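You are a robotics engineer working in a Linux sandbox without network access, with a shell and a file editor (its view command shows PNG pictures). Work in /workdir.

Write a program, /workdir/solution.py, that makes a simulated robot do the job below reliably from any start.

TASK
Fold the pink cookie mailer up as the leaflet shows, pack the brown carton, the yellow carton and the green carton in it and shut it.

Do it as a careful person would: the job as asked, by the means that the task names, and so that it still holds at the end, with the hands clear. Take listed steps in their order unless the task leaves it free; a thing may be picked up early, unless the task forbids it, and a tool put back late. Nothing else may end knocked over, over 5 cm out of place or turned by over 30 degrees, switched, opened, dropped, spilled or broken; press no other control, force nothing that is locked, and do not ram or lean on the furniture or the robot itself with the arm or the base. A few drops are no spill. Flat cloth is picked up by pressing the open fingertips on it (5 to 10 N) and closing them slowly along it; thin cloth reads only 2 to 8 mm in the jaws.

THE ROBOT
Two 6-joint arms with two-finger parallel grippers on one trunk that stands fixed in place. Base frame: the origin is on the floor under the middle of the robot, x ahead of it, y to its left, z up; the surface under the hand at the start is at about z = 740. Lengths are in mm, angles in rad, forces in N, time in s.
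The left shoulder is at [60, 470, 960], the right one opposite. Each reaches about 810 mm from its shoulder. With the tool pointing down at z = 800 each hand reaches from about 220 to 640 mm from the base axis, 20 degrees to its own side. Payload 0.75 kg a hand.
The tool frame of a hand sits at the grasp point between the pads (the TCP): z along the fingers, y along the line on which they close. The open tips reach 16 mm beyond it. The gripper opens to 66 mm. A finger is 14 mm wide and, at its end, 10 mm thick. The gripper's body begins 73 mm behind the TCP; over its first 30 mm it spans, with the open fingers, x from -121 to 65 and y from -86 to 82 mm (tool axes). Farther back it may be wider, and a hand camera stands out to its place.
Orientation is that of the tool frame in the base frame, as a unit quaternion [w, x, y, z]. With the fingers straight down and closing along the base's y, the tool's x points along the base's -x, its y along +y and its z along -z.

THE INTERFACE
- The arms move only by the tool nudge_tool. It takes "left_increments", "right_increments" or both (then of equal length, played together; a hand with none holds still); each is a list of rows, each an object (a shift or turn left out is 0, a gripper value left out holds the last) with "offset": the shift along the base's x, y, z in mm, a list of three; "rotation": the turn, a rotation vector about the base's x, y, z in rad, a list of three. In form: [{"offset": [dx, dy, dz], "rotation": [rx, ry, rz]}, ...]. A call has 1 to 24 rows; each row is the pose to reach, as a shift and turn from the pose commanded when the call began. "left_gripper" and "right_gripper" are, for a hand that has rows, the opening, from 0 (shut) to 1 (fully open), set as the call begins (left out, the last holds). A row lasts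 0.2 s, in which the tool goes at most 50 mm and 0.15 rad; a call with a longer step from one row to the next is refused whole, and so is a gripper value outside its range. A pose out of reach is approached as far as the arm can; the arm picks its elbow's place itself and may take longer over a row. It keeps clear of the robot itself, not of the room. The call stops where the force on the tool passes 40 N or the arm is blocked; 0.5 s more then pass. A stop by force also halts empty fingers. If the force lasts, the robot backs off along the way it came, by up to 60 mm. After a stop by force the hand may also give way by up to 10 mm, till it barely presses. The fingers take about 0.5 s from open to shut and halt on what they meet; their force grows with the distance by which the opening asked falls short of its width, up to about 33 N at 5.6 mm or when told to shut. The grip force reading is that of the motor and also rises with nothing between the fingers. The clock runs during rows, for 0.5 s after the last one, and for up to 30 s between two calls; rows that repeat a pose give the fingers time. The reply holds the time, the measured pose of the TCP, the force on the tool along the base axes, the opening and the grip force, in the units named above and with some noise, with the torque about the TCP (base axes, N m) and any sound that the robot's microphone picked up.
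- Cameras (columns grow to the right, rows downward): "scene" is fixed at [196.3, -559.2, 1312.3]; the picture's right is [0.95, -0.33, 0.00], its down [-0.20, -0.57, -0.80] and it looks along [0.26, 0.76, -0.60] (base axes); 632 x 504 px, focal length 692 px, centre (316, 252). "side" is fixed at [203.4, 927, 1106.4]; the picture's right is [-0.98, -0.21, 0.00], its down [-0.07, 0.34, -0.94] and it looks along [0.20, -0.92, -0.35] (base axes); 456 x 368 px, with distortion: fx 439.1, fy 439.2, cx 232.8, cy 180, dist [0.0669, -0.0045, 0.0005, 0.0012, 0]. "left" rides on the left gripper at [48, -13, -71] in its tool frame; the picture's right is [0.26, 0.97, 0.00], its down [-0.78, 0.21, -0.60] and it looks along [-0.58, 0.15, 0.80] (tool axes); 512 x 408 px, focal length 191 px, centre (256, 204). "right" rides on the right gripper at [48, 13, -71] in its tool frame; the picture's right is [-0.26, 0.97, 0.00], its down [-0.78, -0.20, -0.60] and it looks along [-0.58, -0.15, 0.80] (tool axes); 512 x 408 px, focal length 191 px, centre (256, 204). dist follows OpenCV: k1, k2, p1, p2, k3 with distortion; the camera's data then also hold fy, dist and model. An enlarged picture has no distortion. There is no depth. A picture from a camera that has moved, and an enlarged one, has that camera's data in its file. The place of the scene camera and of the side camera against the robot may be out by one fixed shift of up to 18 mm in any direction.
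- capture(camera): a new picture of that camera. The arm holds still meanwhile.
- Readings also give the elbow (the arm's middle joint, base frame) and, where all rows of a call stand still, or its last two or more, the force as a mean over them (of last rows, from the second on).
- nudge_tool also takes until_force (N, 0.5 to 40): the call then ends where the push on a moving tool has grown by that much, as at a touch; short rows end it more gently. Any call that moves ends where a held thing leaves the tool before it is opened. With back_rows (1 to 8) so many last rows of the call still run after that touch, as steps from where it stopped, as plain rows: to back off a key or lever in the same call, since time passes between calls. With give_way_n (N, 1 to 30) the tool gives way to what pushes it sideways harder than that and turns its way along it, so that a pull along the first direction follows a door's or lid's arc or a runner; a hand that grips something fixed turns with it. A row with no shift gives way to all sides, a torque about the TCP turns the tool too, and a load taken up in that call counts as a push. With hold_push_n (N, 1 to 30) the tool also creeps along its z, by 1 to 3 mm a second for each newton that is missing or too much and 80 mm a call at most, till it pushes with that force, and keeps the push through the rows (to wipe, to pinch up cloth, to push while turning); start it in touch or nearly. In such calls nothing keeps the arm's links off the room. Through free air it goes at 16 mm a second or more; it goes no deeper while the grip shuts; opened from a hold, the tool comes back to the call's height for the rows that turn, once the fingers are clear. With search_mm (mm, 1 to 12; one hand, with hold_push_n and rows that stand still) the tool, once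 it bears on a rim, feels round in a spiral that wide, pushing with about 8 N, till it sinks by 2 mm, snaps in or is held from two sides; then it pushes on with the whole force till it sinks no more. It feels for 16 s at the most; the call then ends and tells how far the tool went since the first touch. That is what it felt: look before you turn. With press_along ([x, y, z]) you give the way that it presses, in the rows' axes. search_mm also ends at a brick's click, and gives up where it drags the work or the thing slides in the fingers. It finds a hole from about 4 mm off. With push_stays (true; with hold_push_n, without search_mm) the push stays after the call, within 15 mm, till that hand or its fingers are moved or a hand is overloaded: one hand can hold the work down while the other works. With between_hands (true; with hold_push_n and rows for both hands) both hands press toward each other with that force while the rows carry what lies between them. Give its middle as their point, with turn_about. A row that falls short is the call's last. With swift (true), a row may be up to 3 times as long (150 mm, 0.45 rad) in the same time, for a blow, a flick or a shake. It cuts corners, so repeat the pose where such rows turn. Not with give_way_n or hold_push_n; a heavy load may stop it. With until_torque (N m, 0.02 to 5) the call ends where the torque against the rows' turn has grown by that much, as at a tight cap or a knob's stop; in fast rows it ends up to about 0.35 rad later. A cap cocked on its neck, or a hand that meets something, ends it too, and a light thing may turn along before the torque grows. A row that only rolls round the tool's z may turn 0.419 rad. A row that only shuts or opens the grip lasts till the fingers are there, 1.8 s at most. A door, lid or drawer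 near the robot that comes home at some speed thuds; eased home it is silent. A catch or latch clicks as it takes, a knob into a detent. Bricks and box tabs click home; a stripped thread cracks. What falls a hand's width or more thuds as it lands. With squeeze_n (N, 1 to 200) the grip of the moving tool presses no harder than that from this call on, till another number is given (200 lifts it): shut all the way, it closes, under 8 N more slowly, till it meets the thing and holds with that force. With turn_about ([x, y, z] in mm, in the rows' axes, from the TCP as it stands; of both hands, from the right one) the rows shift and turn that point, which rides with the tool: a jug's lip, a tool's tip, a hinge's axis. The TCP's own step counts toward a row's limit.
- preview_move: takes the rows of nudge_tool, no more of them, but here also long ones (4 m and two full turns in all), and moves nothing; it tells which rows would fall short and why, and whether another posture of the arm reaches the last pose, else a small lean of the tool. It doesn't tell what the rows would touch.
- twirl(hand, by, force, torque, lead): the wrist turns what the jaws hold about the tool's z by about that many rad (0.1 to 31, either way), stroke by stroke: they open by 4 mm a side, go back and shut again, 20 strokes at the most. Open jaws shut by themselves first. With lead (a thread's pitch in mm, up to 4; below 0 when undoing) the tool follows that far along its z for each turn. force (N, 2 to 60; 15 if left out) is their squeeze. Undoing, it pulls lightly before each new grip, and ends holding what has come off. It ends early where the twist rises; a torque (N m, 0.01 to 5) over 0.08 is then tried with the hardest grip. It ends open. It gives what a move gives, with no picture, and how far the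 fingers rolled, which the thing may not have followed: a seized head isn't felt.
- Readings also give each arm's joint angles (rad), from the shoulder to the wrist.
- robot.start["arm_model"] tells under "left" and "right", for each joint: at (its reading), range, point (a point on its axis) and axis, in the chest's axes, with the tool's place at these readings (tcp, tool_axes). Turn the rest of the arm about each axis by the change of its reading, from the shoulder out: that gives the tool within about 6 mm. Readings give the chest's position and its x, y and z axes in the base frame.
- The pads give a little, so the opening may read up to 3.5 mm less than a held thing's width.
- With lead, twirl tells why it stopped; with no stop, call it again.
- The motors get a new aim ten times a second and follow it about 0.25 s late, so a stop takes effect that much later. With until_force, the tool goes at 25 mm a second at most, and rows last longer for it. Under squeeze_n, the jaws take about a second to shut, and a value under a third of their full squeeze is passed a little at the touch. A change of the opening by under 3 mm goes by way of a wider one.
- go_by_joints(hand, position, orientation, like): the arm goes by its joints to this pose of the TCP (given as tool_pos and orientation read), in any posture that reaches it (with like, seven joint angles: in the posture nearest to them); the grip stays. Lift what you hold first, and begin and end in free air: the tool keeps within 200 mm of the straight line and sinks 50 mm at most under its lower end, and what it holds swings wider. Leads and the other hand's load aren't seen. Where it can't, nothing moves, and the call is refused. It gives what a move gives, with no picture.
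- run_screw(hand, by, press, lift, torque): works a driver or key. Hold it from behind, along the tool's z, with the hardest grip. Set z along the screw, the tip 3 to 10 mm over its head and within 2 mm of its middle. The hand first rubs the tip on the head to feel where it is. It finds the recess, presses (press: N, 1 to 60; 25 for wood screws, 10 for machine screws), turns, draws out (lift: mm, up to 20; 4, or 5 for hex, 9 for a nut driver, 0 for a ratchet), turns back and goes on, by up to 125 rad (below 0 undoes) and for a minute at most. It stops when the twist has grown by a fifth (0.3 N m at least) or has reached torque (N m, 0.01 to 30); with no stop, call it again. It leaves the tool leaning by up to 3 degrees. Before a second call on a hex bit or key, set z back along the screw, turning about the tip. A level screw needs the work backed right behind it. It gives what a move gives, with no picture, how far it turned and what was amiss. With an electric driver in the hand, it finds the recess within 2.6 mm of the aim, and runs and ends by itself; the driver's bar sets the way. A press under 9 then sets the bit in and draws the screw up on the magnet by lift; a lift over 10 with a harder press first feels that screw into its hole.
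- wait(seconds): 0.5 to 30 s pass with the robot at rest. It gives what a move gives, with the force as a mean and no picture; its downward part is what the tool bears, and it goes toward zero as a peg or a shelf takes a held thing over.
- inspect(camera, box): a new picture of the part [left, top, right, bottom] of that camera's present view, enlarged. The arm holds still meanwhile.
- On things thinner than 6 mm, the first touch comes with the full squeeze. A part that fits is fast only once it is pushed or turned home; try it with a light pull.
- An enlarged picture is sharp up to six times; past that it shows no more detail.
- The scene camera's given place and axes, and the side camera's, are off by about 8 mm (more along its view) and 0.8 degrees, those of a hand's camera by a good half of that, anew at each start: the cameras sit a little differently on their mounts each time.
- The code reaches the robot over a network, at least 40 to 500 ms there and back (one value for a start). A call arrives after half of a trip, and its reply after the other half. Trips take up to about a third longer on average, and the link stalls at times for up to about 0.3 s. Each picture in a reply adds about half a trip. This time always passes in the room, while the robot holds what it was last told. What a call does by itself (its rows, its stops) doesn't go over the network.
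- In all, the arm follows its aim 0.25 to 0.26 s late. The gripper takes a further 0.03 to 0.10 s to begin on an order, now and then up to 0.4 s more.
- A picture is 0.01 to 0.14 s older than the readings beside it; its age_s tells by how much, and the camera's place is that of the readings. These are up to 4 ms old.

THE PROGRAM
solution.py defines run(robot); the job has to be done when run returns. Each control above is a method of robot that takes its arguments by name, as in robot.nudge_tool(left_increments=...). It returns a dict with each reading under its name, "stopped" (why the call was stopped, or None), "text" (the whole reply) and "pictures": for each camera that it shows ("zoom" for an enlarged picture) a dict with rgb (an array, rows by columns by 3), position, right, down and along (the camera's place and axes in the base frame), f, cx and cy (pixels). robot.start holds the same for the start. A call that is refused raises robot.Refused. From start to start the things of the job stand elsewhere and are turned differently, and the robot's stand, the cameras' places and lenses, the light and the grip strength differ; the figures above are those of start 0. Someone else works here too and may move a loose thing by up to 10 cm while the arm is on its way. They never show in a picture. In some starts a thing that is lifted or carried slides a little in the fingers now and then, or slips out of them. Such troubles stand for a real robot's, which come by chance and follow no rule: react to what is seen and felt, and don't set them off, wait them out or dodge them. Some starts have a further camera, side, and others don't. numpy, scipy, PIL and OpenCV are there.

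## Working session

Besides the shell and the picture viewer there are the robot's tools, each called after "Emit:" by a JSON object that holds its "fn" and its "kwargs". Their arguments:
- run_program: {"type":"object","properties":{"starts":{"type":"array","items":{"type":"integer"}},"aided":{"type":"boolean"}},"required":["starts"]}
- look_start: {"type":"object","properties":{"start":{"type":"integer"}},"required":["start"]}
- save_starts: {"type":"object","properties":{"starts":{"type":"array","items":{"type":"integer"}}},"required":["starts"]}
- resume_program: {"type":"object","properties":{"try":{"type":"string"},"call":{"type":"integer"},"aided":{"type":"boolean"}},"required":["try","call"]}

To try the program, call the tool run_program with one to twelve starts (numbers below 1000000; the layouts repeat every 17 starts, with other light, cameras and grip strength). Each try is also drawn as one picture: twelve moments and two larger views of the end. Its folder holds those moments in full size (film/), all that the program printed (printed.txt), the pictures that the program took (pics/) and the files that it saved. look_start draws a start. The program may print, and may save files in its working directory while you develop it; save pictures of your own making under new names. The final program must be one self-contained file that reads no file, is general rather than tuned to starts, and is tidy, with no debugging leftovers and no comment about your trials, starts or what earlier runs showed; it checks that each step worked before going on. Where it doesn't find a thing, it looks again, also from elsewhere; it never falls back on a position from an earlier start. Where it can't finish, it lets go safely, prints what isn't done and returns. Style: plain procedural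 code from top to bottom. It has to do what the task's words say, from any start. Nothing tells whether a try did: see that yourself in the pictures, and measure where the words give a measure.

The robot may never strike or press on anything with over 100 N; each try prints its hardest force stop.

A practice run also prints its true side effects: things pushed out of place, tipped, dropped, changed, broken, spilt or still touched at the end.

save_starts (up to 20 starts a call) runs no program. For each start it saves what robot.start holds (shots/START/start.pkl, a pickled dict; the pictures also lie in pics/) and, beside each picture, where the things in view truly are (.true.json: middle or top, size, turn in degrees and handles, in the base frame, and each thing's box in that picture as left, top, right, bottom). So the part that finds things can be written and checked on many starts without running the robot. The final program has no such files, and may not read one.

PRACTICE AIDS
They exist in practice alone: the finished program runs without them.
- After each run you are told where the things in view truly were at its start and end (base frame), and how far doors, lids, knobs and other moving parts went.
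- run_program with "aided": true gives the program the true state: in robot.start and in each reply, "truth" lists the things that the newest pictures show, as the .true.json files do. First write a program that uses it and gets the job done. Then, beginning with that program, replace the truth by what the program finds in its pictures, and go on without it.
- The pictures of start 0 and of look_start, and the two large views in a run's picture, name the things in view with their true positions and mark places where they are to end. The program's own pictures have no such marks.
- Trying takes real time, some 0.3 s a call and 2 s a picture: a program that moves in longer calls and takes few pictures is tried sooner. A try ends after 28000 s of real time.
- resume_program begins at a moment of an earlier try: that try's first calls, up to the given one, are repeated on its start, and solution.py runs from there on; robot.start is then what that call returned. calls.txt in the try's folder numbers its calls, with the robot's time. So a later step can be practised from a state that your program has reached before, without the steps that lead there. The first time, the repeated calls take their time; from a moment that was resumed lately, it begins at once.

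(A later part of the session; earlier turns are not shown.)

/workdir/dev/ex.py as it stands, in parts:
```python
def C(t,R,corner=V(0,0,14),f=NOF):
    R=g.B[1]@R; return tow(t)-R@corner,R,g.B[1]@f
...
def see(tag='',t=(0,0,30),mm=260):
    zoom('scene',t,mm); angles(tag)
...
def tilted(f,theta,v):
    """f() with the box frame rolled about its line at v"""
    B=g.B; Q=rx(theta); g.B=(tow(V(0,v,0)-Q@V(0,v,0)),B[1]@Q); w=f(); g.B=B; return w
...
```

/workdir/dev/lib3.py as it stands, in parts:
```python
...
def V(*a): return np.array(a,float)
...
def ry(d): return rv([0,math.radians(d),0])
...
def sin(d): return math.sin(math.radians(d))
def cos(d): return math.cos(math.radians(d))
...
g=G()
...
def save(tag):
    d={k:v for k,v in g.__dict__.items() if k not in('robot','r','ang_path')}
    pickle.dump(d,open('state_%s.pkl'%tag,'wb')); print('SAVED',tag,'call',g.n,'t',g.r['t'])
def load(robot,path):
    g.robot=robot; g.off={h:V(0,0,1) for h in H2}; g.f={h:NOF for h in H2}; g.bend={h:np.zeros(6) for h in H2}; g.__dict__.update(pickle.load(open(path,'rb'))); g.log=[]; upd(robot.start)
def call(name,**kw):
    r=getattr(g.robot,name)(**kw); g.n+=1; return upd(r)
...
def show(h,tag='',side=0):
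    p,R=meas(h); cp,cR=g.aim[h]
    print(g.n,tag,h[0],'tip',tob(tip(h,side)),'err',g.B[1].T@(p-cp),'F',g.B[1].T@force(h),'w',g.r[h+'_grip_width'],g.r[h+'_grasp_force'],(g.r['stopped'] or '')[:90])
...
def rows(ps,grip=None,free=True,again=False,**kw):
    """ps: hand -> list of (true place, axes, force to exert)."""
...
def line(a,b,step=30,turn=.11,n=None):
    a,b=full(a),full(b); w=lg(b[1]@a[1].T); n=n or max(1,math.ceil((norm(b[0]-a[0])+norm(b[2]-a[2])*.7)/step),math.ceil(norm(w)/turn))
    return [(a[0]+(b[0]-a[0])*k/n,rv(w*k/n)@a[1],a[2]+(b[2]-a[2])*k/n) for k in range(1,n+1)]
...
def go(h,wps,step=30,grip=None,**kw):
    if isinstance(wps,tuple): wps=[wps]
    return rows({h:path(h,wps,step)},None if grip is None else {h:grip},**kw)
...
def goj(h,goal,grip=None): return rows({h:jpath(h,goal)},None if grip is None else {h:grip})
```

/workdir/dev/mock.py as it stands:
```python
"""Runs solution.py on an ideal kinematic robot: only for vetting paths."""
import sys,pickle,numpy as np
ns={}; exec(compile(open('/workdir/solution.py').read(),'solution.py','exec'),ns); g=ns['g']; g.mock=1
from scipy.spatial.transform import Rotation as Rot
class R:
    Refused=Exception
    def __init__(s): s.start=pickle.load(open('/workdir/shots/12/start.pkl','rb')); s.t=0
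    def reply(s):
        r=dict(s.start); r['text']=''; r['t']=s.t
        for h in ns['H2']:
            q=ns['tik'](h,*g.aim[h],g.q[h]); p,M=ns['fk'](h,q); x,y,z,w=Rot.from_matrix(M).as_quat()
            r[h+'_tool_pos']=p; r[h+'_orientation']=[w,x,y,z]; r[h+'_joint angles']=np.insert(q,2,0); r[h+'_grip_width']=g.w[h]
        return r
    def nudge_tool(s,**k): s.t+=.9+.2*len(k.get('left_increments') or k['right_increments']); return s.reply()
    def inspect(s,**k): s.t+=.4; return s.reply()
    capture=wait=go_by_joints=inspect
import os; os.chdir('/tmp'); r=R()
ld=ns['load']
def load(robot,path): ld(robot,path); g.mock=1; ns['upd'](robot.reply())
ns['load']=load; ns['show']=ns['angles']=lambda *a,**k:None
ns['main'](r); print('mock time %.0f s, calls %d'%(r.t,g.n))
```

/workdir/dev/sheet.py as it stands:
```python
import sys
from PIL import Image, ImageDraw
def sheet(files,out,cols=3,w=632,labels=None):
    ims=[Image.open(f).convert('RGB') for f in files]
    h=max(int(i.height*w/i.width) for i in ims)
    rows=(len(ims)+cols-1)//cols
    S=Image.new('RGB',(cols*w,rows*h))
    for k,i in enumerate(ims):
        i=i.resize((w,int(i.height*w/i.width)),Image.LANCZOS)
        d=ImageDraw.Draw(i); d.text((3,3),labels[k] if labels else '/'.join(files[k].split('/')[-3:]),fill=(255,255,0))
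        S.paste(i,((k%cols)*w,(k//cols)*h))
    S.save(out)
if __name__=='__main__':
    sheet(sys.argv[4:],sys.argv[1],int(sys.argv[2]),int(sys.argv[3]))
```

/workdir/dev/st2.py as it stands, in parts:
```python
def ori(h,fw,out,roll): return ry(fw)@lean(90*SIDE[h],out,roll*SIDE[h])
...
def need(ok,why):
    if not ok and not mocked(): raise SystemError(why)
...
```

Emit:
{"fn": "resume_program", "kwargs": {"try": "077_start12", "call": 204, "aided": true}}

```text
start 12: the program ran to its end; ended at 562 s after 19 calls; force stops 1, the hardest at 45 N; side effects: order box front is still touched; picture: runs/078_start12/film.png
truly, at the start (base frame, mm): pink cookie mailer middle [359.0, 110.0, 741.0], turned -81.0 degrees; brown carton middle [499.0, -126.0, 754.0], turned -180.0 degrees; pink cookie mailer inside top [363.0, 111.0, 743.0], turned -81.0 degrees; yellow carton middle [381.0, -163.0, 754.0], turned 39.0 degrees; green carton middle [273.0, -218.0, 754.0], turned 24.0 degrees; orange star disc middle [368.0, -436.0, 760.0], turned -90.0 degrees; blue clover disc middle [448.0, -436.0, 760.0], turned -90.0 degrees; pink cookie mailer right inner wall middle [386.0, -74.0, 741.0], turned to -0.0 degrees (shut 90.0, open 0.0); wooden disc rest middle [368.0, -436.0, 749.0], turned -90.0 degrees; yellow flower disc middle [288.0, -436.0, 760.0], turned -90.0 degrees; pink cookie mailer right wall top middle [382.0, -43.0, 741.0], turned to -0.0 degrees (shut 90.0, open 0.0); pink cookie mailer front wall middle [279.0, 99.0, 741.0], turned to 0.0 degrees (shut 90.0, open 0.0); red press knob middle [543.0, -436.0, 754.0], turned -90.0 degrees; pink cookie mailer left front ear middle [264.0, 210.0, 741.0], turned to -0.0 degrees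 (shut 90.0, open 0.0); pink cookie mailer right outer wall middle [377.0, -11.0, 741.0], turned to -0.0 degrees (shut 90.0, open 0.0); pink cookie mailer right front ear middle [297.0, -12.0, 741.0], turned to -0.0 degrees (shut 90.0, open 0.0)
truly, at the end (base frame, mm): pink cookie mailer middle [371.0, 25.0, 741.0], turned -89.0 degrees; brown carton middle [490.0, -99.0, 754.0], turned -170.0 degrees; pink cookie mailer inside top [375.0, 25.0, 743.0], turned -89.0 degrees; yellow carton middle [498.0, -194.0, 754.0], turned 6.0 degrees; green carton middle [269.0, -226.0, 754.0], turned 31.0 degrees; pink cookie mailer right front ear middle [344.0, -67.0, 769.0], turned to 85.1 degrees (shut 90.0, open 0.0); pink cookie mailer front wall middle [320.0, 24.0, 770.0], turned to 90.4 degrees (shut 90.0, open 0.0); pink cookie mailer right outer wall middle [373.0, -97.0, 742.0], turned to 0.6 degrees (shut 90.0, open 0.0); pink cookie mailer left lid wing middle [457.0, 130.0, 844.0], turned to 0.6 degrees (shut 90.0, open 0.0); pink cookie mailer right back ear middle [413.0, -66.0, 775.0], turned to 84.8 degrees (shut 90.0, open 0.0); pink cookie mailer left inner wall middle [369.0, 164.0, 806.0], turned to 3.4 degrees (shut 90.0, open 0.0); pink cookie mailer right wall top middle [374.0, -130.0, 742.0], turned to 1.1 degrees (shut 90.0, open 0.0); pink cookie mailer lid middle [459.0, 27.0, 843.0], turned to 0.1 degrees (shut 90.0, open 0.0); pink cookie mailer left back ear middle [410.0, 118.0, 775.0], turned to 85.7 degrees (shut 90.0, open 0.0); pink cookie mailer back wall middle [433.0, 26.0, 769.0], turned to 70.3 degrees (shut 90.0, open 0.0); pink cookie mailer tuck flap middle [484.0, 27.0, 914.0], turned to -0.0 degrees (shut 90.0, open 0.0)
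truly, parts that move: pink cookie mailer right inner wall turns from 90 (shut) to 0 (open) degrees: -0 at the start, -0 to 1.7 on the way, 1.7 at the end; pink cookie mailer right wall top turns from 90 (shut) to 0 (open) degrees: -0 at the start, -0 to 2.1 on the way, 1.1 at the end; pink cookie mailer front wall turns from 90 (shut) to 0 (open) degrees: 0 at the start, 0 to 92 on the way, 90.4 at the end; pink cookie mailer left front ear turns from 90 (shut) to 0 (open) degrees: -0 at the start, -0 to 94.2 on the way, 86.7 at the end; pink cookie mailer right outer wall turns from 90 (shut) to 0 (open) degrees: -0 at the start, -0 to 4.7 on the way, 0.6 at the end; pink cookie mailer right front ear turns from 90 (shut) to 0 (open) degrees: -0 at the start, -0 to 85.2 on the way, 85.1 at the end; pink cookie mailer right back ear turns from 90 (shut) to 0 (open) degrees: 85 at the start, 84.8 to 85 on the way, 84.8 at the end; pink cookie mailer back wall turns from 90 (shut) to 0 (open) degrees: 70 at the start, 69.9 to 70.4 on the way, 70.3 at the end
206 shut 36 ANG bw=70 fw=91 lbe=86 lfe=87 liw=7 low=43 lwt=103 rbe=85 rfe=85 [372.0, 25.0, 742.0] 0.0 0
206  l tip [13.3 69.3 68.3] err [  7.8 -10.2  50.3] F [ 3.4 -4.7 -0.9] w 36.1 0.1 
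208 shut 22 ANG bw=70 fw=91 lbe=86 lfe=87 liw=8 low=44 lwt=102 rbe=85 rfe=85 [372.0, 25.0, 741.0] 0.0 0
208  l tip [13.5 74.4 69.1] err [  7.9 -10.1  51. ] F [ 3.  -4.3 -0.6] w 22.4 0.1 
210 shut 12 ANG bw=70 fw=90 lbe=86 lfe=87 liw=8 low=44 lwt=102 rbe=85 rfe=85 [372.0, 25.0, 741.0] 1.0 0
210  l tip [12.9 78.8 68.7] err [ 7.4 -9.7 50.7] F [ 3.7 -4.8 -1.4] w 12.9 0.0 
212 shut 0 ANG bw=70 fw=90 lbe=86 lfe=87 liw=10 low=39 lwt=104 rbe=85 rfe=85 [372.0, 25.0, 741.0] 1.0 0
212  l tip [13.9 78.8 71.4] err [  8.3 -10.5  53.3] F [ 2.1 -3.8 -1.3] w 0.0 22.6 
SAVED shutL call 212 t 548.2
215 loose ANG bw=70? fw=90 lbe=86 lfe=87 liw=9 low=27 lwt=96 rbe=85 rfe=85 [372.0, 25.0, 741.0] 1.0 0
216  l tip [15.6 78.9 83. ] err [10.1 -9.5 52.9] F [-0.4  0.1 -2.1] w 0.2 15.3 
218 push 5 ANG bw=70? fw=90 lbe=86 lfe=87 liw=3 low=31 lwt=63 rbe=85 rfe=85 [372.0, 25.0, 741.0] 1.0 0
218  l tip [10.2 83.5 73.4] err [ 4.8 -5.1 45.4] F [ 1.3 -1.   1.7] w 0.2 14.2 
220 push 10 ANG bw=70? fw=90 lbe=86 lfe=87 liw=3 low=31 lwt=63 rbe=85 rfe=85 [372.0, 25.0, 741.0] 1.0 0
220  l tip [ 8.6 85.9 67.7] err [ 3.3 -2.9 39.7] F [ 1.  -1.5  1.5] w 0.2 14.4 
223 free ANG bw=70 fw=90 lbe=86 lfe=87? liw=3 low=31? lwt=63? rbe=85 rfe=85 [371.0, 25.0, 741.0] 1.0 0
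SAVED sideL call 223 t 561.9
```

```bash
cd /workdir; tail -45 runs/078_start12/calls.txt | tr '\n' ';'; echo; tail -26 runs/077_start12/calls.txt | tr '\n' ';'; ls runs/078_start12/film runs/078_start12/pics | tr '\n' ' '
```

```text
179 501.9 s nudge_tool;180 503.6 s nudge_tool;181 503.9 s inspect;182 510.1 s nudge_tool;183 513.8 s nudge_tool;184 515.9 s nudge_tool;185 516.3 s inspect;186 518.7 s nudge_tool;187 521.4 s nudge_tool;188 521.6 s inspect;189 523.2 s nudge_tool;190 523.6 s inspect;191 525.2 s nudge_tool;192 525.6 s inspect;193 527.4 s nudge_tool;194 527.8 s inspect;195 529.5 s nudge_tool;196 529.9 s inspect;197 532.8 s nudge_tool;198 533.1 s inspect;199 534.9 s nudge_tool;200 535.2 s inspect;201 538.5 s nudge_tool;202 538.9 s inspect;203 541.1 s nudge_tool;204 541.2 s inspect;205 542.6 s nudge_tool;206 543.0 s inspect;207 544.4 s nudge_tool;208 544.7 s inspect;209 546.1 s nudge_tool;210 546.4 s inspect;211 548.2 s nudge_tool;212 548.6 s inspect;213 550.0 s nudge_tool;214 551.7 s nudge_tool;215 552.0 s inspect;216 555.7 s nudge_tool;217 556.8 s nudge_tool;218 557.1 s inspect;219 558.4 s nudge_tool;220 558.7 s inspect;221 560.4 s nudge_tool;222 561.9 s nudge_tool;223 562.2 s inspect;
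181 503.9 s inspect;182 510.1 s nudge_tool;183 513.8 s nudge_tool;184 516.0 s nudge_tool;185 516.4 s inspect;186 518.9 s nudge_tool;187 521.5 s nudge_tool;188 521.8 s inspect;189 523.4 s nudge_tool;190 523.8 s inspect;191 525.4 s nudge_tool;192 525.7 s inspect;193 527.5 s nudge_tool;194 527.9 s inspect;195 529.7 s nudge_tool;196 530.0 s inspect;197 532.9 s nudge_tool;198 533.2 s inspect;199 535.0 s nudge_tool;200 535.4 s inspect;201 538.6 s nudge_tool;202 539.1 s inspect;203 541.3 s nudge_tool;204 541.7 s inspect;205 543.4 s nudge_tool;206 543.7 s inspect;runs/078_start12/film: 00_504s.png 01_504s.png 02_533s.png 03_533s.png 04_533s.png 05_533s.png 06_562s.png 07_562s.png 08_562s.png 09_562s.png 10_562s.png 11_562s.png  runs/078_start12/pics: 249_zoom.json 249_zoom.png 251_zoom.json 251_zoom.png 253_zoom.json 253_zoom.png 255_zoom.json 255_zoom.png 257_zoom.json 257_zoom.png 260_zoom.json 260_zoom.png 263_zoom.json 263_zoom.png 265_zoom.json 265_zoom.png 269_zoom.json 269_zoom.png 
```

View /workdir/runs/078_start12/film.png

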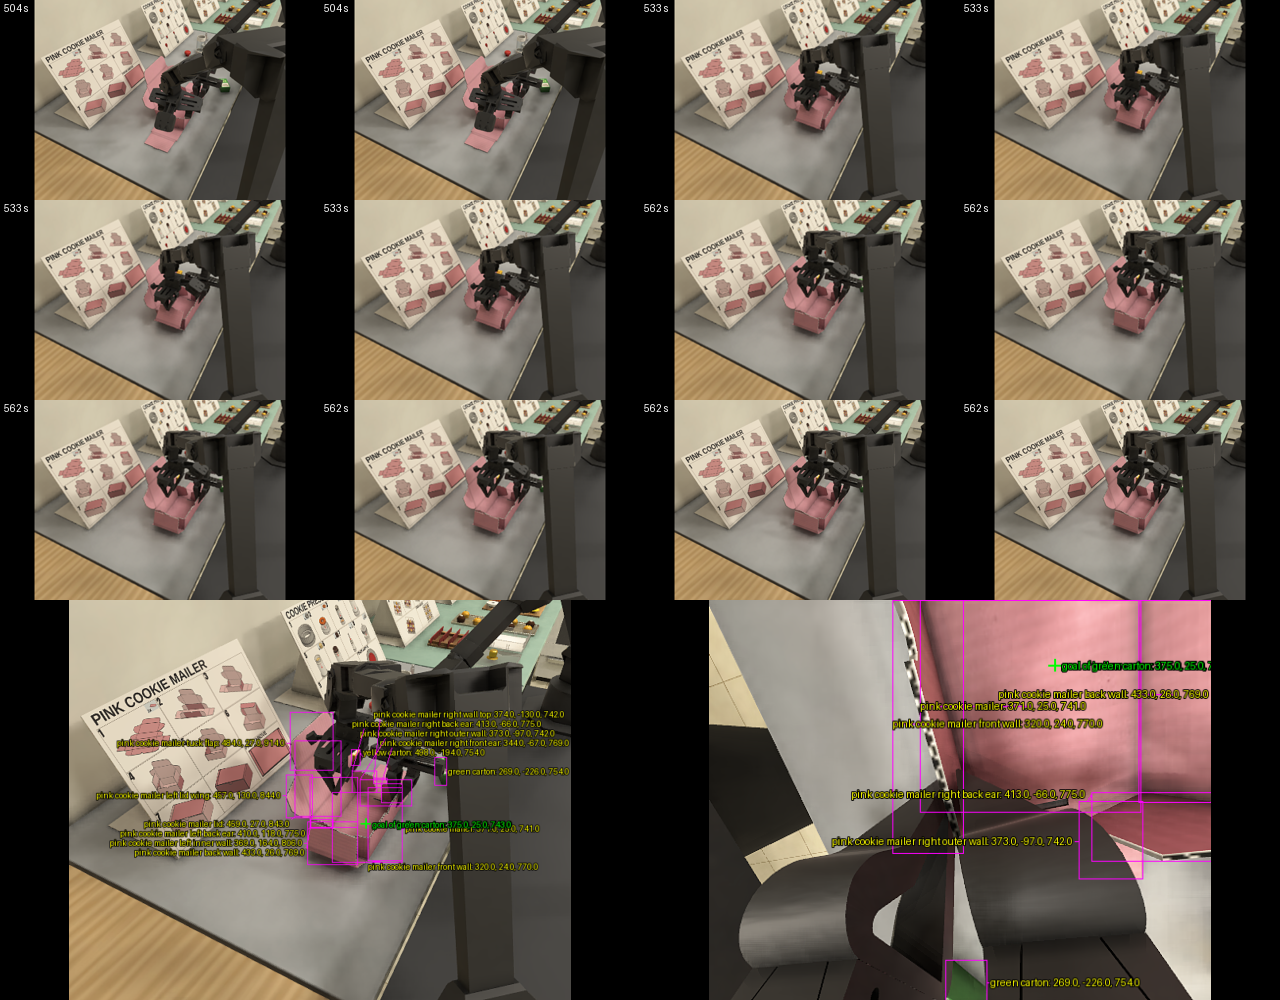

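```bash
cd /workdir; python3 - <<'EOF'
from PIL import Image
a=Image.open('runs/078_start12/film/02_533s.png'); print(a.size)
ims=[a.crop((270,120,500,360)).resize((690,720),Image.LANCZOS)]
import glob
print(sorted(glob.glob('runs/077_start12/pics/*.png')), sorted(glob.glob('runs/077_start12/film/*.png')))
ims[0].save('v/b.png')
EOF
python3 dev/sheet.py v/a.png 3 520 v/b.png $(ls runs/077_start12/pics/*.png | tail -9 | head -8)
```

```text
(640, 400)
['runs/077_start12/pics/223_zoom.png', 'runs/077_start12/pics/228_zoom.png', 'runs/077_start12/pics/231_zoom.png', 'runs/077_start12/pics/233_zoom.png', 'runs/077_start12/pics/235_zoom.png', 'runs/077_start12/pics/237_zoom.png', 'runs/077_start12/pics/239_zoom.png', 'runs/077_start12/pics/241_zoom.png', 'runs/077_start12/pics/243_zoom.png', 'runs/077_start12/pics/245_zoom.png', 'runs/077_start12/pics/248_zoom.png', 'runs/077_start12/pics/250_zoom.png'] ['runs/077_start12/film/00_486s.png', 'runs/077_start12/film/01_486s.png', 'runs/077_start12/film/02_514s.png', 'runs/077_start12/film/03_514s.png', 'runs/077_start12/film/04_514s.png', 'runs/077_start12/film/05_514s.png', 'runs/077_start12/film/06_542s.png', 'runs/077_start12/film/07_542s.png', 'runs/077_start12/film/08_542s.png', 'runs/077_start12/film/09_542s.png', 'runs/077_start12/film/10_544s.png', 'runs/077_start12/film/11_544s.png']
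```

View /workdir/v/a.png

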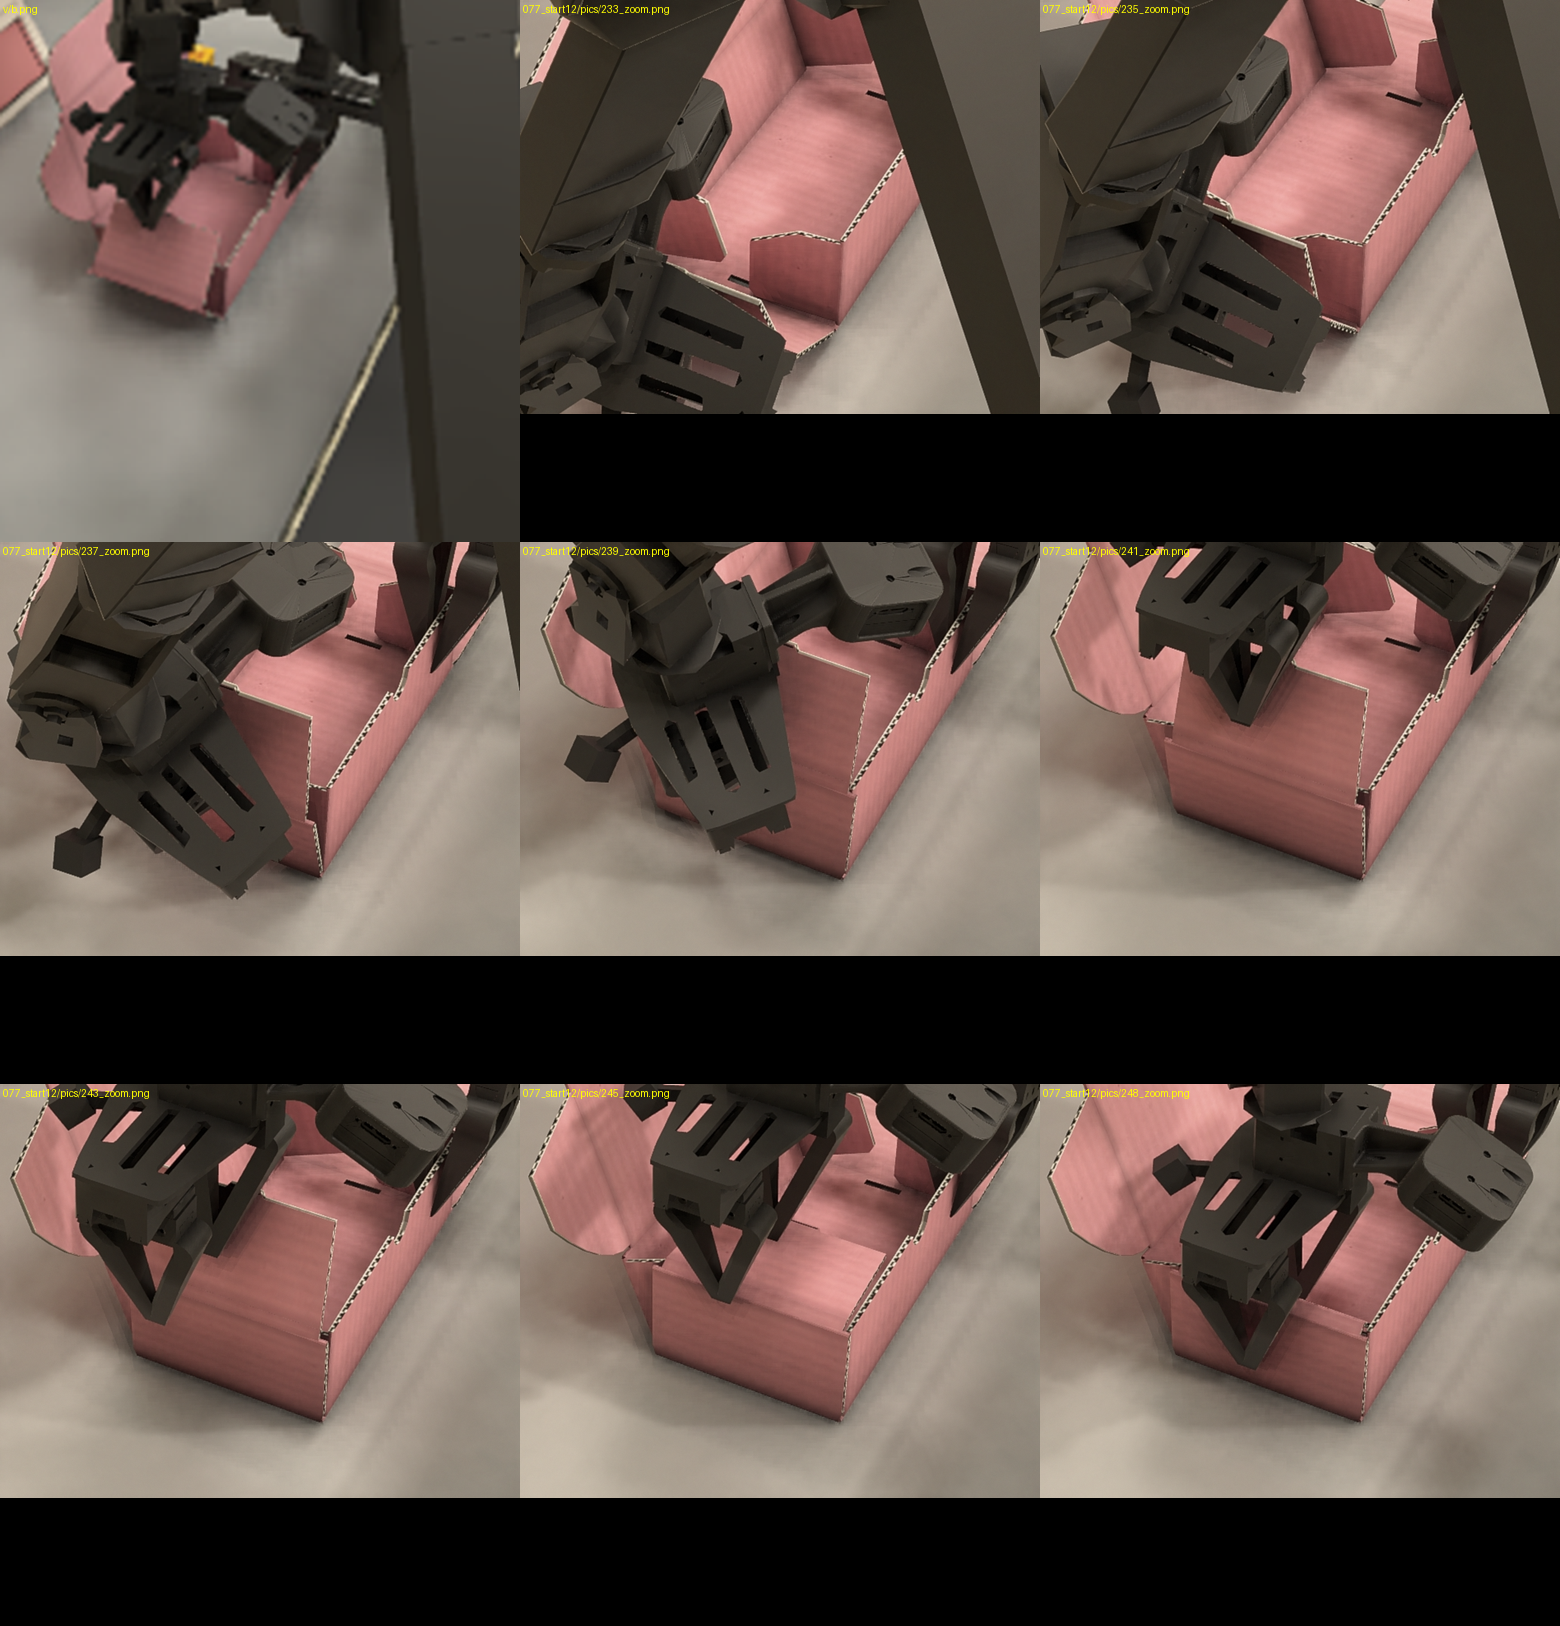

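```bash
cd /workdir/dev; cat > st3.py <<'EOF'
def grasped(h,wall=90):
    Q=ry(wall-90); return C(V(-51.4,0,1.35)+Q@V(0,SIDE[h]*55,g.grip),Q@ori(h,0,20,90))
def side_wall2(h,pivot=213,tilt=11,u=5):
    s=SIDE[h]; o=OTHER[h]; g.what='side'; S=h[0].upper(); near=((0,60*s,40),130)
    def T(vv,z,t,fz=0): return C(V(u,s*vv,z),ori(h,0,t,-(180-2*min(t,45))),f=-Z*fz)
    def roll(k): return tilted(lambda:grasped(o),s*k,-s*pivot)
    def U(vv,z,t=50,k=tilt): return tilted(lambda:T(vv,z,t),s*k,-s*pivot)
    goj(h,T(265,90,45),grip=0)
    go(o,[roll(k) for k in np.linspace(0,tilt,4)],step=10,free=False); see('tilted')
    go(h,[U(245,-35),U(205,-35)],step=15); go(h,[U(178,32)],step=12,free=False); see('edge up')
    go(h,[U(152,-5),U(136,2)],step=10,free=False); see('under')
    rows({h:[U(136-8*k,2+24*k,50-8*k,tilt*(1-k)) for k in np.linspace(0,1,9)[1:]],o:[roll(k) for k in np.linspace(tilt,0,9)[1:]]},free=False); see('down')
    g.ang['outer'+S]=50; g.ang_path=lambda k:{'outer'+S:50+40*k}
    go(h,[T(115,38,32),T(104,44,22)],step=8,free=False); see('upright',*near)
    show(h); save('under'+S); need(g.T[h+' outer wall']['now']>72,'outer wall')
    go(h,[T(106,70,10),T(108,92,0)],step=8,free=False)
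    go(h,[T(126,92,0)],grip=52,free=False); see('open',*near)
    g.ang['top'+S]=90
    go(h,[T(116-42*sin(b),60+np.interp(b,[0,90],[32,42])*cos(b),0) for b in (20,45,70,90)],step=8,free=False); see('roll',*near)
    g.ang['inner'+S]=70
    go(h,[T(74,z,0) for z in (45,30,18)],step=8,free=False); see('down',*near); show(h); save('rolled'+S)
def side_click(h,u=5):
    s=SIDE[h]; S=h[0].upper(); near=((0,60*s,40),130); g.ang['inner'+S]=90
    def T(vv,z,t,fz=0): return C(V(u,s*vv,z),ori(h,0,t,-(180-2*t)),f=-Z*fz)
    for w,c in ((36,80),(22,85),(12,89),(0,90)):
        go(h,T(c,18,0),grip=w,step=3,free=False); see('shut %d'%w,*near); show(h)
    save('shut'+S)
    go(h,[T(90,18,0)],grip=40,free=False); go(h,T(89,30,0),step=4,free=False); see('loose',*near)
    go(h,[T(89,30,0)],grip=0,squeeze_n=12,free=False); show(h)
    for f in (5,10): go(h,[T(89,28,0,f)],free=False); see('push %d'%f,*near); show(h)
    go(h,[T(89,28,0)],grip=40,squeeze_n=200,free=False); see('let go',*near)
EOF
cat > e.py <<'EOF'
def main(robot):
    load(robot,'/workdir/runs/076_start12/state_carried.pkl'); g.leaf=600
    side_wall2('left'); side_click('left'); save('sideL')
EOF
./mk.sh lib3.py model.py vis1.py cal2.py coll.py ex.py st.py st2.py st3.py e.py; python3 mock.py 2>&1 | grep -E 'VET|REACH|mock|Err' | grep -E 'REACH|mock|Err|table|-r:|stand'
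```

```text
mock time 51 s, calls 219
```

Emit:
{"fn": "resume_program", "kwargs": {"try": "076_start12", "call": 181, "aided": true}}

```text
start 12: the program ran to its end; ended at 561 s after 38 calls; force stops 0; side effects: order box front is still touched; order box left inner is still touched; picture: runs/079_start12/film.png
truly, at the start (base frame, mm): pink cookie mailer middle [359.0, 110.0, 741.0], turned -81.0 degrees; brown carton middle [499.0, -126.0, 754.0], turned -180.0 degrees; pink cookie mailer inside top [363.0, 111.0, 743.0], turned -81.0 degrees; yellow carton middle [381.0, -163.0, 754.0], turned 39.0 degrees; green carton middle [273.0, -218.0, 754.0], turned 24.0 degrees; orange star disc middle [368.0, -436.0, 760.0], turned -90.0 degrees; blue clover disc middle [448.0, -436.0, 760.0], turned -90.0 degrees; pink cookie mailer right inner wall middle [386.0, -74.0, 741.0], turned to -0.0 degrees (shut 90.0, open 0.0); wooden disc rest middle [368.0, -436.0, 749.0], turned -90.0 degrees; yellow flower disc middle [288.0, -436.0, 760.0], turned -90.0 degrees; pink cookie mailer right wall top middle [382.0, -43.0, 741.0], turned to -0.0 degrees (shut 90.0, open 0.0); pink cookie mailer front wall middle [279.0, 99.0, 741.0], turned to 0.0 degrees (shut 90.0, open 0.0); red press knob middle [543.0, -436.0, 754.0], turned -90.0 degrees; pink cookie mailer left front ear middle [264.0, 210.0, 741.0], turned to -0.0 degrees (shut 90.0, open 0.0); pink cookie mailer right outer wall middle [377.0, -11.0, 741.0], turned to -0.0 degrees (shut 90.0, open 0.0); pink cookie mailer right front ear middle [297.0, -12.0, 741.0], turned to -0.0 degrees (shut 90.0, open 0.0)
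truly, at the end (base frame, mm): pink cookie mailer middle [368.0, 26.0, 742.0], turned -88.0 degrees; brown carton middle [490.0, -99.0, 754.0], turned -170.0 degrees; pink cookie mailer inside top [372.0, 26.0, 743.0], turned -88.0 degrees; yellow carton middle [498.0, -194.0, 754.0], turned 6.0 degrees; green carton middle [269.0, -226.0, 754.0], turned 31.0 degrees; pink cookie mailer left inner wall middle [365.0, 101.0, 781.0], turned to 105.0 degrees (shut 90.0, open 0.0); pink cookie mailer left outer wall middle [365.0, 120.0, 771.0], turned to 88.7 degrees (shut 90.0, open 0.0); pink cookie mailer left wall top middle [365.0, 118.0, 802.0], turned to 43.9 degrees (shut 90.0, open 0.0); pink cookie mailer left back ear middle [406.0, 118.0, 776.0], turned to 88.9 degrees (shut 90.0, open 0.0); pink cookie mailer left front ear middle [336.0, 115.0, 769.0], turned to 89.4 degrees (shut 90.0, open 0.0); pink cookie mailer right front ear middle [341.0, -72.0, 769.0], turned to 70.2 degrees (shut 90.0, open 0.0); pink cookie mailer front wall middle [316.0, 24.0, 770.0], turned to 90.0 degrees (shut 90.0, open 0.0); pink cookie mailer right outer wall middle [372.0, -96.0, 742.0], turned to 0.3 degrees (shut 90.0, open 0.0); pink cookie mailer right back ear middle [412.0, -64.0, 776.0], turned to 84.7 degrees (shut 90.0, open 0.0); pink cookie mailer left lid wing middle [456.0, 133.0, 842.0], turned to 0.6 degrees (shut 90.0, open 0.0); pink cookie mailer back wall middle [430.0, 28.0, 769.0], turned to 67.9 degrees (shut 90.0, open 0.0)
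truly, parts that move: pink cookie mailer right inner wall turns from 90 (shut) to 0 (open) degrees: -0 at the start, -0 to 1.7 on the way, 1.7 at the end; pink cookie mailer right wall top turns from 90 (shut) to 0 (open) degrees: -0 at the start, -0 to 2 on the way, 1.2 at the end; pink cookie mailer front wall turns from 90 (shut) to 0 (open) degrees: 0 at the start, 0 to 91.1 on the way, 90 at the end; pink cookie mailer left front ear turns from 90 (shut) to 0 (open) degrees: -0 at the start, -0 to 90.1 on the way, 89.4 at the end; pink cookie mailer right outer wall turns from 90 (shut) to 0 (open) degrees: -0 at the start, -0 to 4.7 on the way, 0.3 at the end; pink cookie mailer right front ear turns from 90 (shut) to 0 (open) degrees: -0 at the start, -0 to 85.2 on the way, 70.2 at the end; pink cookie mailer right back ear turns from 90 (shut) to 0 (open) degrees: 85 at the start, 84.7 to 85 on the way, 84.7 at the end; pink cookie mailer back wall turns from 90 (shut) to 0 (open) degrees: 70 at the start, 67.6 to 70 on the way, 67.9 at the end
185 tilted ANG bw=70 fw=82 lbe=85? lfe=87 rbe=85 rfe=85 row=5 [371.0, 23.0, 775.0] 1.0 14
188 edge up ANG bw=70 fw=84 lbe=86 lfe=87 liw=8 low=24 lwt=9 rbe=85 rfe=85 [371.0, 22.0, 777.0] 1.0 12
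190 under ANG bw=70? fw=82 lbe=86 lfe=87 low=56 lwt=3 rbe=85 rfe=75 [372.0, 6.0, 756.0] 1.0 10
192 down ANG bw=70? fw=91 lbe=86 lfe=87 low=38 lwt=32 rbe=85 rfe=70 [371.0, 19.0, 742.0] 0.0 0
194 upright ANG bw=70? fw=91 lbe=86 lfe=89 low=81 lwt=26 rbe=85 rfe=70 [369.0, 21.0, 742.0] 1.0 0
194  l tip [  9.1 106.6  44.4] err [4.1 2.6 0.5] F [-2.4  4.1  0.8] w 0.0 21.3 
SAVED underL call 194 t 530.1
197 open ANG bw=70? fw=91 lbe=86 lfe=88 liw=3 low=75 lwt=33 rbe=85 rfe=70 [369.0, 22.0, 742.0] 1.0 0
199 roll ANG bw=69 fw=91 lbe=99 lfe=90 liw=26 low=90 lwt=67 rbe=85 rfe=70 [370.0, 22.0, 742.0] 1.0 0
201 down ANG bw=69 fw=91 lbe=89 lfe=89 liw=86 low=88 lwt=58 rbe=85 rfe=70 [370.0, 22.0, 742.0] 1.0 0
201  l tip [ 6.6 73.  19.4] err [ 1.5 -1.1  1.4] F [ 0.8 -0.9  2.2] w 52.5 0.8 
SAVED rolledL call 201 t 541.0
203 shut 36 ANG bw=69 fw=90 lbe=89 lfe=89 liw=96 low=88 lwt=53 rbe=85 rfe=70 [368.0, 24.0, 742.0] 2.0 0
203  l tip [ 4.4 76.2 19.8] err [-0.7 -3.7  1.8] F [ 3.5 -8.  -1.3] w 34.4 1.4 
205 shut 22 ANG bw=69 fw=90 lbe=89 lfe=89 liw=111 low=89 lwt=49 rbe=85 rfe=70 [368.0, 25.0, 742.0] 1.0 0
205  l tip [ 5.5 79.9 21.3] err [ 0.5 -5.1  3.3] F [ 3.1 -7.4 -0.2] w 23.5 12.4 
207 shut 12 ANG bw=68 fw=90 lbe=90 lfe=90 liw=122 low=90 lwt=49 rbe=85 rfe=70 [368.0, 25.0, 742.0] 2.0 0
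207  l tip [ 4.9 85.2 21.2] err [-0.1 -3.7  3.2] F [ 2.1 -8.   0.1] w 14.4 10.3 
209 shut 0 ANG bw=68 fw=90 lbe=90 lfe=90 liw=124 low=90 lwt=54 rbe=85 rfe=70 [369.0, 25.0, 742.0] 1.0 0
209  l tip [ 6.2 87.2 21.7] err [ 1.2 -2.7  3.7] F [ 2.3 -4.8 -0.4] w 8.7 33.2 
SAVED shutL call 209 t 548.8
212 loose ANG bw=68 fw=90 lbe=89 lfe=89 liw=112 low=89 lwt=40 rbe=85 rfe=70 [368.0, 26.0, 742.0] 2.0 0
213  l tip [ 5.8 84.2 33.8] err [ 0.8 -4.7  3.8] F [ 1.2 -3.8 -0.4] w 20.4 9.9 
215 push 5 ANG bw=68 fw=90 lbe=89 lfe=89 liw=114 low=90 lwt=44 rbe=85 rfe=70 [368.0, 26.0, 742.0] 2.0 0
215  l tip [ 6.  84.  33.8] err [ 0.9 -4.9  5.8] F [ 1.4 -5.1 16.4] w 19.8 9.9 
217 push 10 ANG bw=68 fw=90 lbe=89 lfe=89 liw=114 low=90 lwt=45 rbe=85 rfe=70 [368.0, 26.0, 742.0] 2.0 0
217  l tip [ 5.5 84.6 33.1] err [ 0.4 -4.3  5.1] F [ 2.3 -4.9 18.8] w 19.8 10.0 
219 let go ANG bw=68 fw=90 lbe=89 lfe=89 liw=105 low=89 lwt=44 rbe=85 rfe=70 [368.0, 26.0, 742.0] 2.0 0
SAVED sideL call 219 t 560.5
```

```bash
cd /workdir/dev; cat > st3.py <<'EOF'
def grasped(h,wall=90):
    Q=ry(wall-90); return C(V(-51.4,0,1.35)+Q@V(0,SIDE[h]*55,g.grip),Q@ori(h,0,20,90))
def side_wall2(h,pivot=213,tilt=10,u=2):
    s=SIDE[h]; o=OTHER[h]; g.what='side'; S=h[0].upper(); near=((0,60*s,40),130)
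    def T(vv,z,t,fz=0): return C(V(u,s*vv,z),ori(h,0,t,-(180-2*min(t,45))),f=-Z*fz)
    def roll(k): return tilted(lambda:grasped(o),s*k,-s*pivot)
    def A(b,r,t): return T(93+r*cos(b),1+r*sin(b),t)
    goj(h,T(265,90,45),grip=0)
    go(o,[roll(k) for k in np.linspace(0,tilt,4)],step=10,free=False); see('tilted')
    go(h,[T(240,35,45),T(192,30,45)],step=15)
    rows({h:line(T(192,30,45),A(22,90,45),n=8),o:[roll(k) for k in np.linspace(tilt,0,9)[1:]]},free=False); see('down')
    for w in ((40,88,45),(55,88,45),(70,88,30),(85,88,12),(95,86,0)):
        g.ang['outer'+S]=w[0]-5; go(h,A(*w),step=8,free=False); see(str(w),*near)
    save('under'+S); need(g.T[h+' outer wall']['now']>72,'outer wall'); g.ang['outer'+S]=90
    for w in ((82,75,0),(82,64,0,3),(82,61,0,15)): go(h,T(*w),step=5,free=False); see(str(w),*near); show(h)
    g.ang['top'+S]=90; call('wait',seconds=5)
    go(h,[T(82,64,0)],free=False); go(h,line(T(82,64,0),T(100,63,0),n=3),grip=52,step=50,free=False); see('open',*near)
    go(h,[T(74,60,0)],step=8,free=False); see('roll',*near)
    g.ang['inner'+S]=70
    go(h,[T(74,z,0) for z in (45,30,18)],step=8,free=False); see('down',*near); show(h); save('rolled'+S)
def side_click(h,u=2):
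    s=SIDE[h]; S=h[0].upper(); near=((0,60*s,40),130); g.ang['inner'+S]=90
    def T(vv,z,t,fz=0): return C(V(u,s*vv,z),ori(h,0,t,-(180-2*t)),f=-Z*fz)
    for w,c in ((36,79),(22,85),(12,89),(0,90)):
        go(h,T(c,18,0),grip=w,step=3,free=False); see('shut %d'%w,*near); show(h)
    save('shut'+S)
    go(h,[T(90,18,0)],grip=0,squeeze_n=14,free=False); show(h)
    for f in (5,12,18): go(h,[T(90,16,0,f)],free=False); see('push %d'%f,*near); show(h)
    go(h,[T(89,18,0)],grip=40,squeeze_n=200,free=False); see('let go',*near)
EOF
./mk.sh lib3.py model.py vis1.py cal2.py coll.py ex.py st.py st2.py st3.py e.py; python3 mock.py 2>&1 | grep -E 'VET|REACH|mock|Err' | grep -E 'REACH|mock|Err|table|-r:|stand'
```

```text
mock time 56 s, calls 229
```

Emit:
{"fn": "resume_program", "kwargs": {"try": "076_start12", "call": 181, "aided": true}}

```text
start 12: the program ran to its end; ended at 570 s after 49 calls; force stops 0; side effects: order box front is still touched; order box left inner is still touched; picture: runs/080_start12/film.png
truly, at the start (base frame, mm): pink cookie mailer middle [359.0, 110.0, 741.0], turned -81.0 degrees; brown carton middle [499.0, -126.0, 754.0], turned -180.0 degrees; pink cookie mailer inside top [363.0, 111.0, 743.0], turned -81.0 degrees; yellow carton middle [381.0, -163.0, 754.0], turned 39.0 degrees; green carton middle [273.0, -218.0, 754.0], turned 24.0 degrees; orange star disc middle [368.0, -436.0, 760.0], turned -90.0 degrees; blue clover disc middle [448.0, -436.0, 760.0], turned -90.0 degrees; pink cookie mailer right inner wall middle [386.0, -74.0, 741.0], turned to -0.0 degrees (shut 90.0, open 0.0); wooden disc rest middle [368.0, -436.0, 749.0], turned -90.0 degrees; yellow flower disc middle [288.0, -436.0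, 760.0], turned -90.0 degrees; pink cookie mailer right wall top middle [382.0, -43.0, 741.0], turned to -0.0 degrees (shut 90.0, open 0.0); pink cookie mailer front wall middle [279.0, 99.0, 741.0], turned to 0.0 degrees (shut 90.0, open 0.0); red press knob middle [543.0, -436.0, 754.0], turned -90.0 degrees; pink cookie mailer left front ear middle [264.0, 210.0, 741.0], turned to -0.0 degrees (shut 90.0, open 0.0); pink cookie mailer right outer wall middle [377.0, -11.0, 741.0], turned to -0.0 degrees (shut 90.0, open 0.0); pink cookie mailer right front ear middle [297.0, -12.0, 741.0], turned to -0.0 degrees (shut 90.0, open 0.0)
truly, at the end (base frame, mm): pink cookie mailer middle [370.0, 29.0, 742.0], turned -89.0 degrees; brown carton middle [490.0, -99.0, 754.0], turned -170.0 degrees; pink cookie mailer inside top [374.0, 29.0, 744.0], turned -89.0 degrees; yellow carton middle [498.0, -194.0, 754.0], turned 6.0 degrees; green carton middle [269.0, -226.0, 754.0], turned 31.0 degrees; pink cookie mailer left inner wall middle [368.0, 102.0, 783.0], turned to 96.4 degrees (shut 90.0, open 0.0); pink cookie mailer left wall top middle [368.0, 122.0, 802.0], turned to 46.3 degrees (shut 90.0, open 0.0); pink cookie mailer left outer wall middle [368.0, 124.0, 771.0], turned to 87.7 degrees (shut 90.0, open 0.0); pink cookie mailer left back ear middle [410.0, 121.0, 776.0], turned to 88.3 degrees (shut 90.0, open 0.0); pink cookie mailer right front ear middle [343.0, -63.0, 770.0], turned to 85.1 degrees (shut 90.0, open 0.0); pink cookie mailer left front ear middle [339.0, 119.0, 769.0], turned to 89.3 degrees (shut 90.0, open 0.0); pink cookie mailer front wall middle [318.0, 28.0, 771.0], turned to 90.2 degrees (shut 90.0, open 0.0); pink cookie mailer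 right outer wall middle [373.0, -93.0, 743.0], turned to 0.8 degrees (shut 90.0, open 0.0); pink cookie mailer right back ear middle [414.0, -62.0, 777.0], turned to 84.8 degrees (shut 90.0, open 0.0); pink cookie mailer back wall middle [433.0, 31.0, 769.0], turned to 66.1 degrees (shut 90.0, open 0.0); pink cookie mailer left lid wing middle [463.0, 135.0, 840.0], turned to 0.6 degrees (shut 90.0, open 0.0)
truly, parts that move: pink cookie mailer right inner wall turns from 90 (shut) to 0 (open) degrees: -0 at the start, -0 to 1.8 on the way, 1.8 at the end; pink cookie mailer right wall top turns from 90 (shut) to 0 (open) degrees: -0 at the start, -0 to 2.3 on the way, 1.2 at the end; pink cookie mailer front wall turns from 90 (shut) to 0 (open) degrees: 0 at the start, 0 to 91.5 on the way, 90.2 at the end; pink cookie mailer left front ear turns from 90 (shut) to 0 (open) degrees: -0 at the start, -0 to 90.1 on the way, 89.3 at the end; pink cookie mailer right outer wall turns from 90 (shut) to 0 (open) degrees: -0 at the start, -0 to 5 on the way, 0.8 at the end; pink cookie mailer right front ear turns from 90 (shut) to 0 (open) degrees: -0 at the start, -0 to 85.2 on the way, 85.1 at the end; pink cookie mailer right back ear turns from 90 (shut) to 0 (open) degrees: 85 at the start, 84.8 to 85 on the way, 84.8 at the end; pink cookie mailer back wall turns from 90 (shut) to 0 (open) degrees: 70 at the start, 66.1 to 70 on the way, 66.1 at the end
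 80.6 81.7] err [ 4.7 -1.4  6.7] F [-1.2  3.   5.7] w 0.0 20.9 
202 (82, 64, 0, 3) ANG bw=70 fw=90 lbe=87 lfe=89 liw=12 low=84 lwt=77 rbe=85 rfe=85 [371.0, 28.0, 741.0] 1.0 0
202  l tip [ 5.  81.9 66.4] err [ 2.9 -0.   2.4] F [ 2.1 -1.6  5.8] w 0.0 21.5 
204 (82, 61, 0, 15) ANG bw=70 fw=90 lbe=87 lfe=89 liw=22 low=84 lwt=75 rbe=85 rfe=85 [370.0, 28.0, 741.0] 2.0 0
204  l tip [ 3.5 82.3 63.5] err [1.4 0.3 2.5] F [ 4.3 -1.2 17.6] w 0.0 21.4 
208 open ANG bw=69? fw=90 lbe=84 lfe=89 liw=19 low=78 lwt=78 rbe=85 rfe=85 [370.0, 29.0, 741.0] 2.0 0
210 roll ANG bw=69 fw=90 lbe=102 lfe=90 liw=19 low=90 lwt=73 rbe=85 rfe=85 [370.0, 29.0, 741.0] 2.0 0
212 down ANG bw=68 fw=90 lbe=88 lfe=89 liw=74 low=87 lwt=61 rbe=85 rfe=85 [370.0, 29.0, 741.0] 2.0 0
212  l tip [ 2.7 73.4 19.3] err [ 0.7 -0.6  1.3] F [ 1.4 -2.6  2.6] w 52.1 0.6 
SAVED rolledL call 212 t 552.2
   > stopped in row 2 (left hand): the held thing left the tool; the commanded pose is now the measured one
215 shut 36 ANG bw=68 fw=91 lbe=91 lfe=89 liw=92 low=89 lwt=54 rbe=85 rfe=85 [372.0, 28.0, 743.0] 0.0 1
215  l tip [ 7.1 77.6 23.3] err [ 5.  -1.3  5.3] F [ 1.5 -1.6 -5. ] w 36.4 1.9 
217 shut 22 ANG bw=68 fw=92 lbe=89 lfe=89 liw=108 low=89 lwt=51 rbe=85 rfe=85 [373.0, 28.0, 744.0] 0.0 1
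217  l tip [ 8.1 84.  25.1] err [ 5.9 -0.9  7.1] F [ 3.7 -5.2 -3.6] w 23.4 11.4 
219 shut 12 ANG bw=68 fw=92 lbe=89 lfe=90 liw=116 low=90 lwt=53 rbe=85 rfe=85 [373.0, 28.0, 744.0] 0.0 1
219  l tip [ 8.6 87.2 26.5] err [ 6.3 -1.7  8.5] F [ 2.4 -2.5 -2.3] w 15.6 17.6 
221 shut 0 ANG bw=67 fw=92 lbe=90 lfe=90 liw=124 low=90 lwt=54 rbe=85 rfe=85 [374.0, 27.0, 744.0] 0.0 1
221  l tip [ 8.6 89.3 26.3] err [ 6.4 -0.6  8.3] F [ 0.5  0.6 -3. ] w 8.5 32.6 
SAVED shutL call 221 t 561.5
222  l tip [ 8.6 88.8 27.2] err [ 6.4 -1.1  9.2] F [ 2.3  0.  -2.5] w 9.8 16.4 
224 push 5 ANG bw=67 fw=92 lbe=90 lfe=90 liw=123 low=90 lwt=54 rbe=85 rfe=85 [372.0, 27.0, 743.0] 1.0 1
224  l tip [ 7.6 89.1 24.8] err [ 5.5 -0.8  8.8] F [1.  1.5 5.1] w 9.8 16.7 
226 push 12 ANG bw=66 fw=91 lbe=90 lfe=90 liw=123 low=90 lwt=54 rbe=85 rfe=85 [372.0, 27.0, 742.0] 0.0 0
226  l tip [ 6.8 89.  22.9] err [ 4.7 -0.9  6.9] F [ 1.9 -0.4 11.8] w 9.8 16.5 
228 push 18 ANG bw=66 fw=91 lbe=90 lfe=90 liw=123 low=90 lwt=54 rbe=85 rfe=85 [372.0, 27.0, 742.0] 0.0 0
228  l tip [ 7.  89.2 22.6] err [ 4.9 -0.7  6.6] F [ 1.9 -1.3 15.8] w 9.8 16.1 
230 let go ANG bw=66 fw=90 lbe=88 lfe=89 liw=97 low=88 lwt=46 rbe=85 rfe=85 [370.0, 29.0, 742.0] 1.0 0
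SAVED sideL call 230 t 569.5
```

```bash
cd /workdir; head -14 runs/080_start12/printed.txt; python3 dev/sheet.py v/a.png 3 520 $(ls runs/080_start12/pics/*.png | tail -14 | sed -n '2p;3p;5p;6p;10p;13p')
```

```text
185 tilted ANG bw=70 fw=82 lbe=85? lfe=87 rbe=85 rfe=85 row=5 [371.0, 25.0, 771.0] 1.0 13
188 down ANG bw=70 fw=90 lbe=86 lfe=87 liw=8 low=25 lwt=9 rbe=85 rfe=85 [372.0, 25.0, 742.0] 1.0 0
190 (40, 88, 45) ANG bw=70? fw=90 lbe=86 lfe=87 liw=5 low=42 lwt=7 rbe=85 rfe=85 [372.0, 26.0, 742.0] 1.0 0
192 (55, 88, 45) ANG bw=70? fw=90 lbe=86 lfe=87 liw=5 low=57 lwt=7 rbe=85 rfe=85 [372.0, 26.0, 742.0] 1.0 0
194 (70, 88, 30) ANG bw=70? fw=91 lbe=86 lfe=88 liw=5 low=73 lwt=6 rbe=85 rfe=85 [371.0, 27.0, 742.0] 1.0 1
196 (85, 88, 12) ANG bw=70? fw=90 lbe=90 lfe=90 liw=4 low=90 lwt=4 rbe=85 rfe=85 [371.0, 27.0, 742.0] 1.0 0
198 (95, 86, 0) ANG bw=70? fw=90 lbe=91 lfe=90 liw=12 low=90 lwt=18 rbe=85 rfe=85 [371.0, 27.0, 742.0] 1.0 0
SAVED underL call 198 t 532.8
200 (82, 75, 0) ANG bw=70? fw=90 lbe=92 lfe=90 liw=13 low=90 lwt=37 rbe=85 rfe=85 [371.0, 27.0, 741.0] 1.0 0
200  l tip [ 6.9 80.6 81.7] err [ 4.7 -1.4  6.7] F [-1.2  3.   5.7] w 0.0 20.9 
202 (82, 64, 0, 3) ANG bw=70 fw=90 lbe=87 lfe=89 liw=12 low=84 lwt=77 rbe=85 rfe=85 [371.0, 28.0, 741.0] 1.0 0
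202  l tip [ 5.  81.9 66.4] err [ 2.9 -0.   2.4] F [ 2.1 -1.6  5.8] w 0.0 21.5 
204 (82, 61, 0, 15) ANG bw=70 fw=90 lbe=87 lfe=89 liw=22 low=84 lwt=75 rbe=85 rfe=85 [370.0, 28.0, 741.0] 2.0 0
204  l tip [ 3.5 82.3 63.5] err [1.4 0.3 2.5] F [ 4.3 -1.2 17.6] w 0.0 21.4 
```

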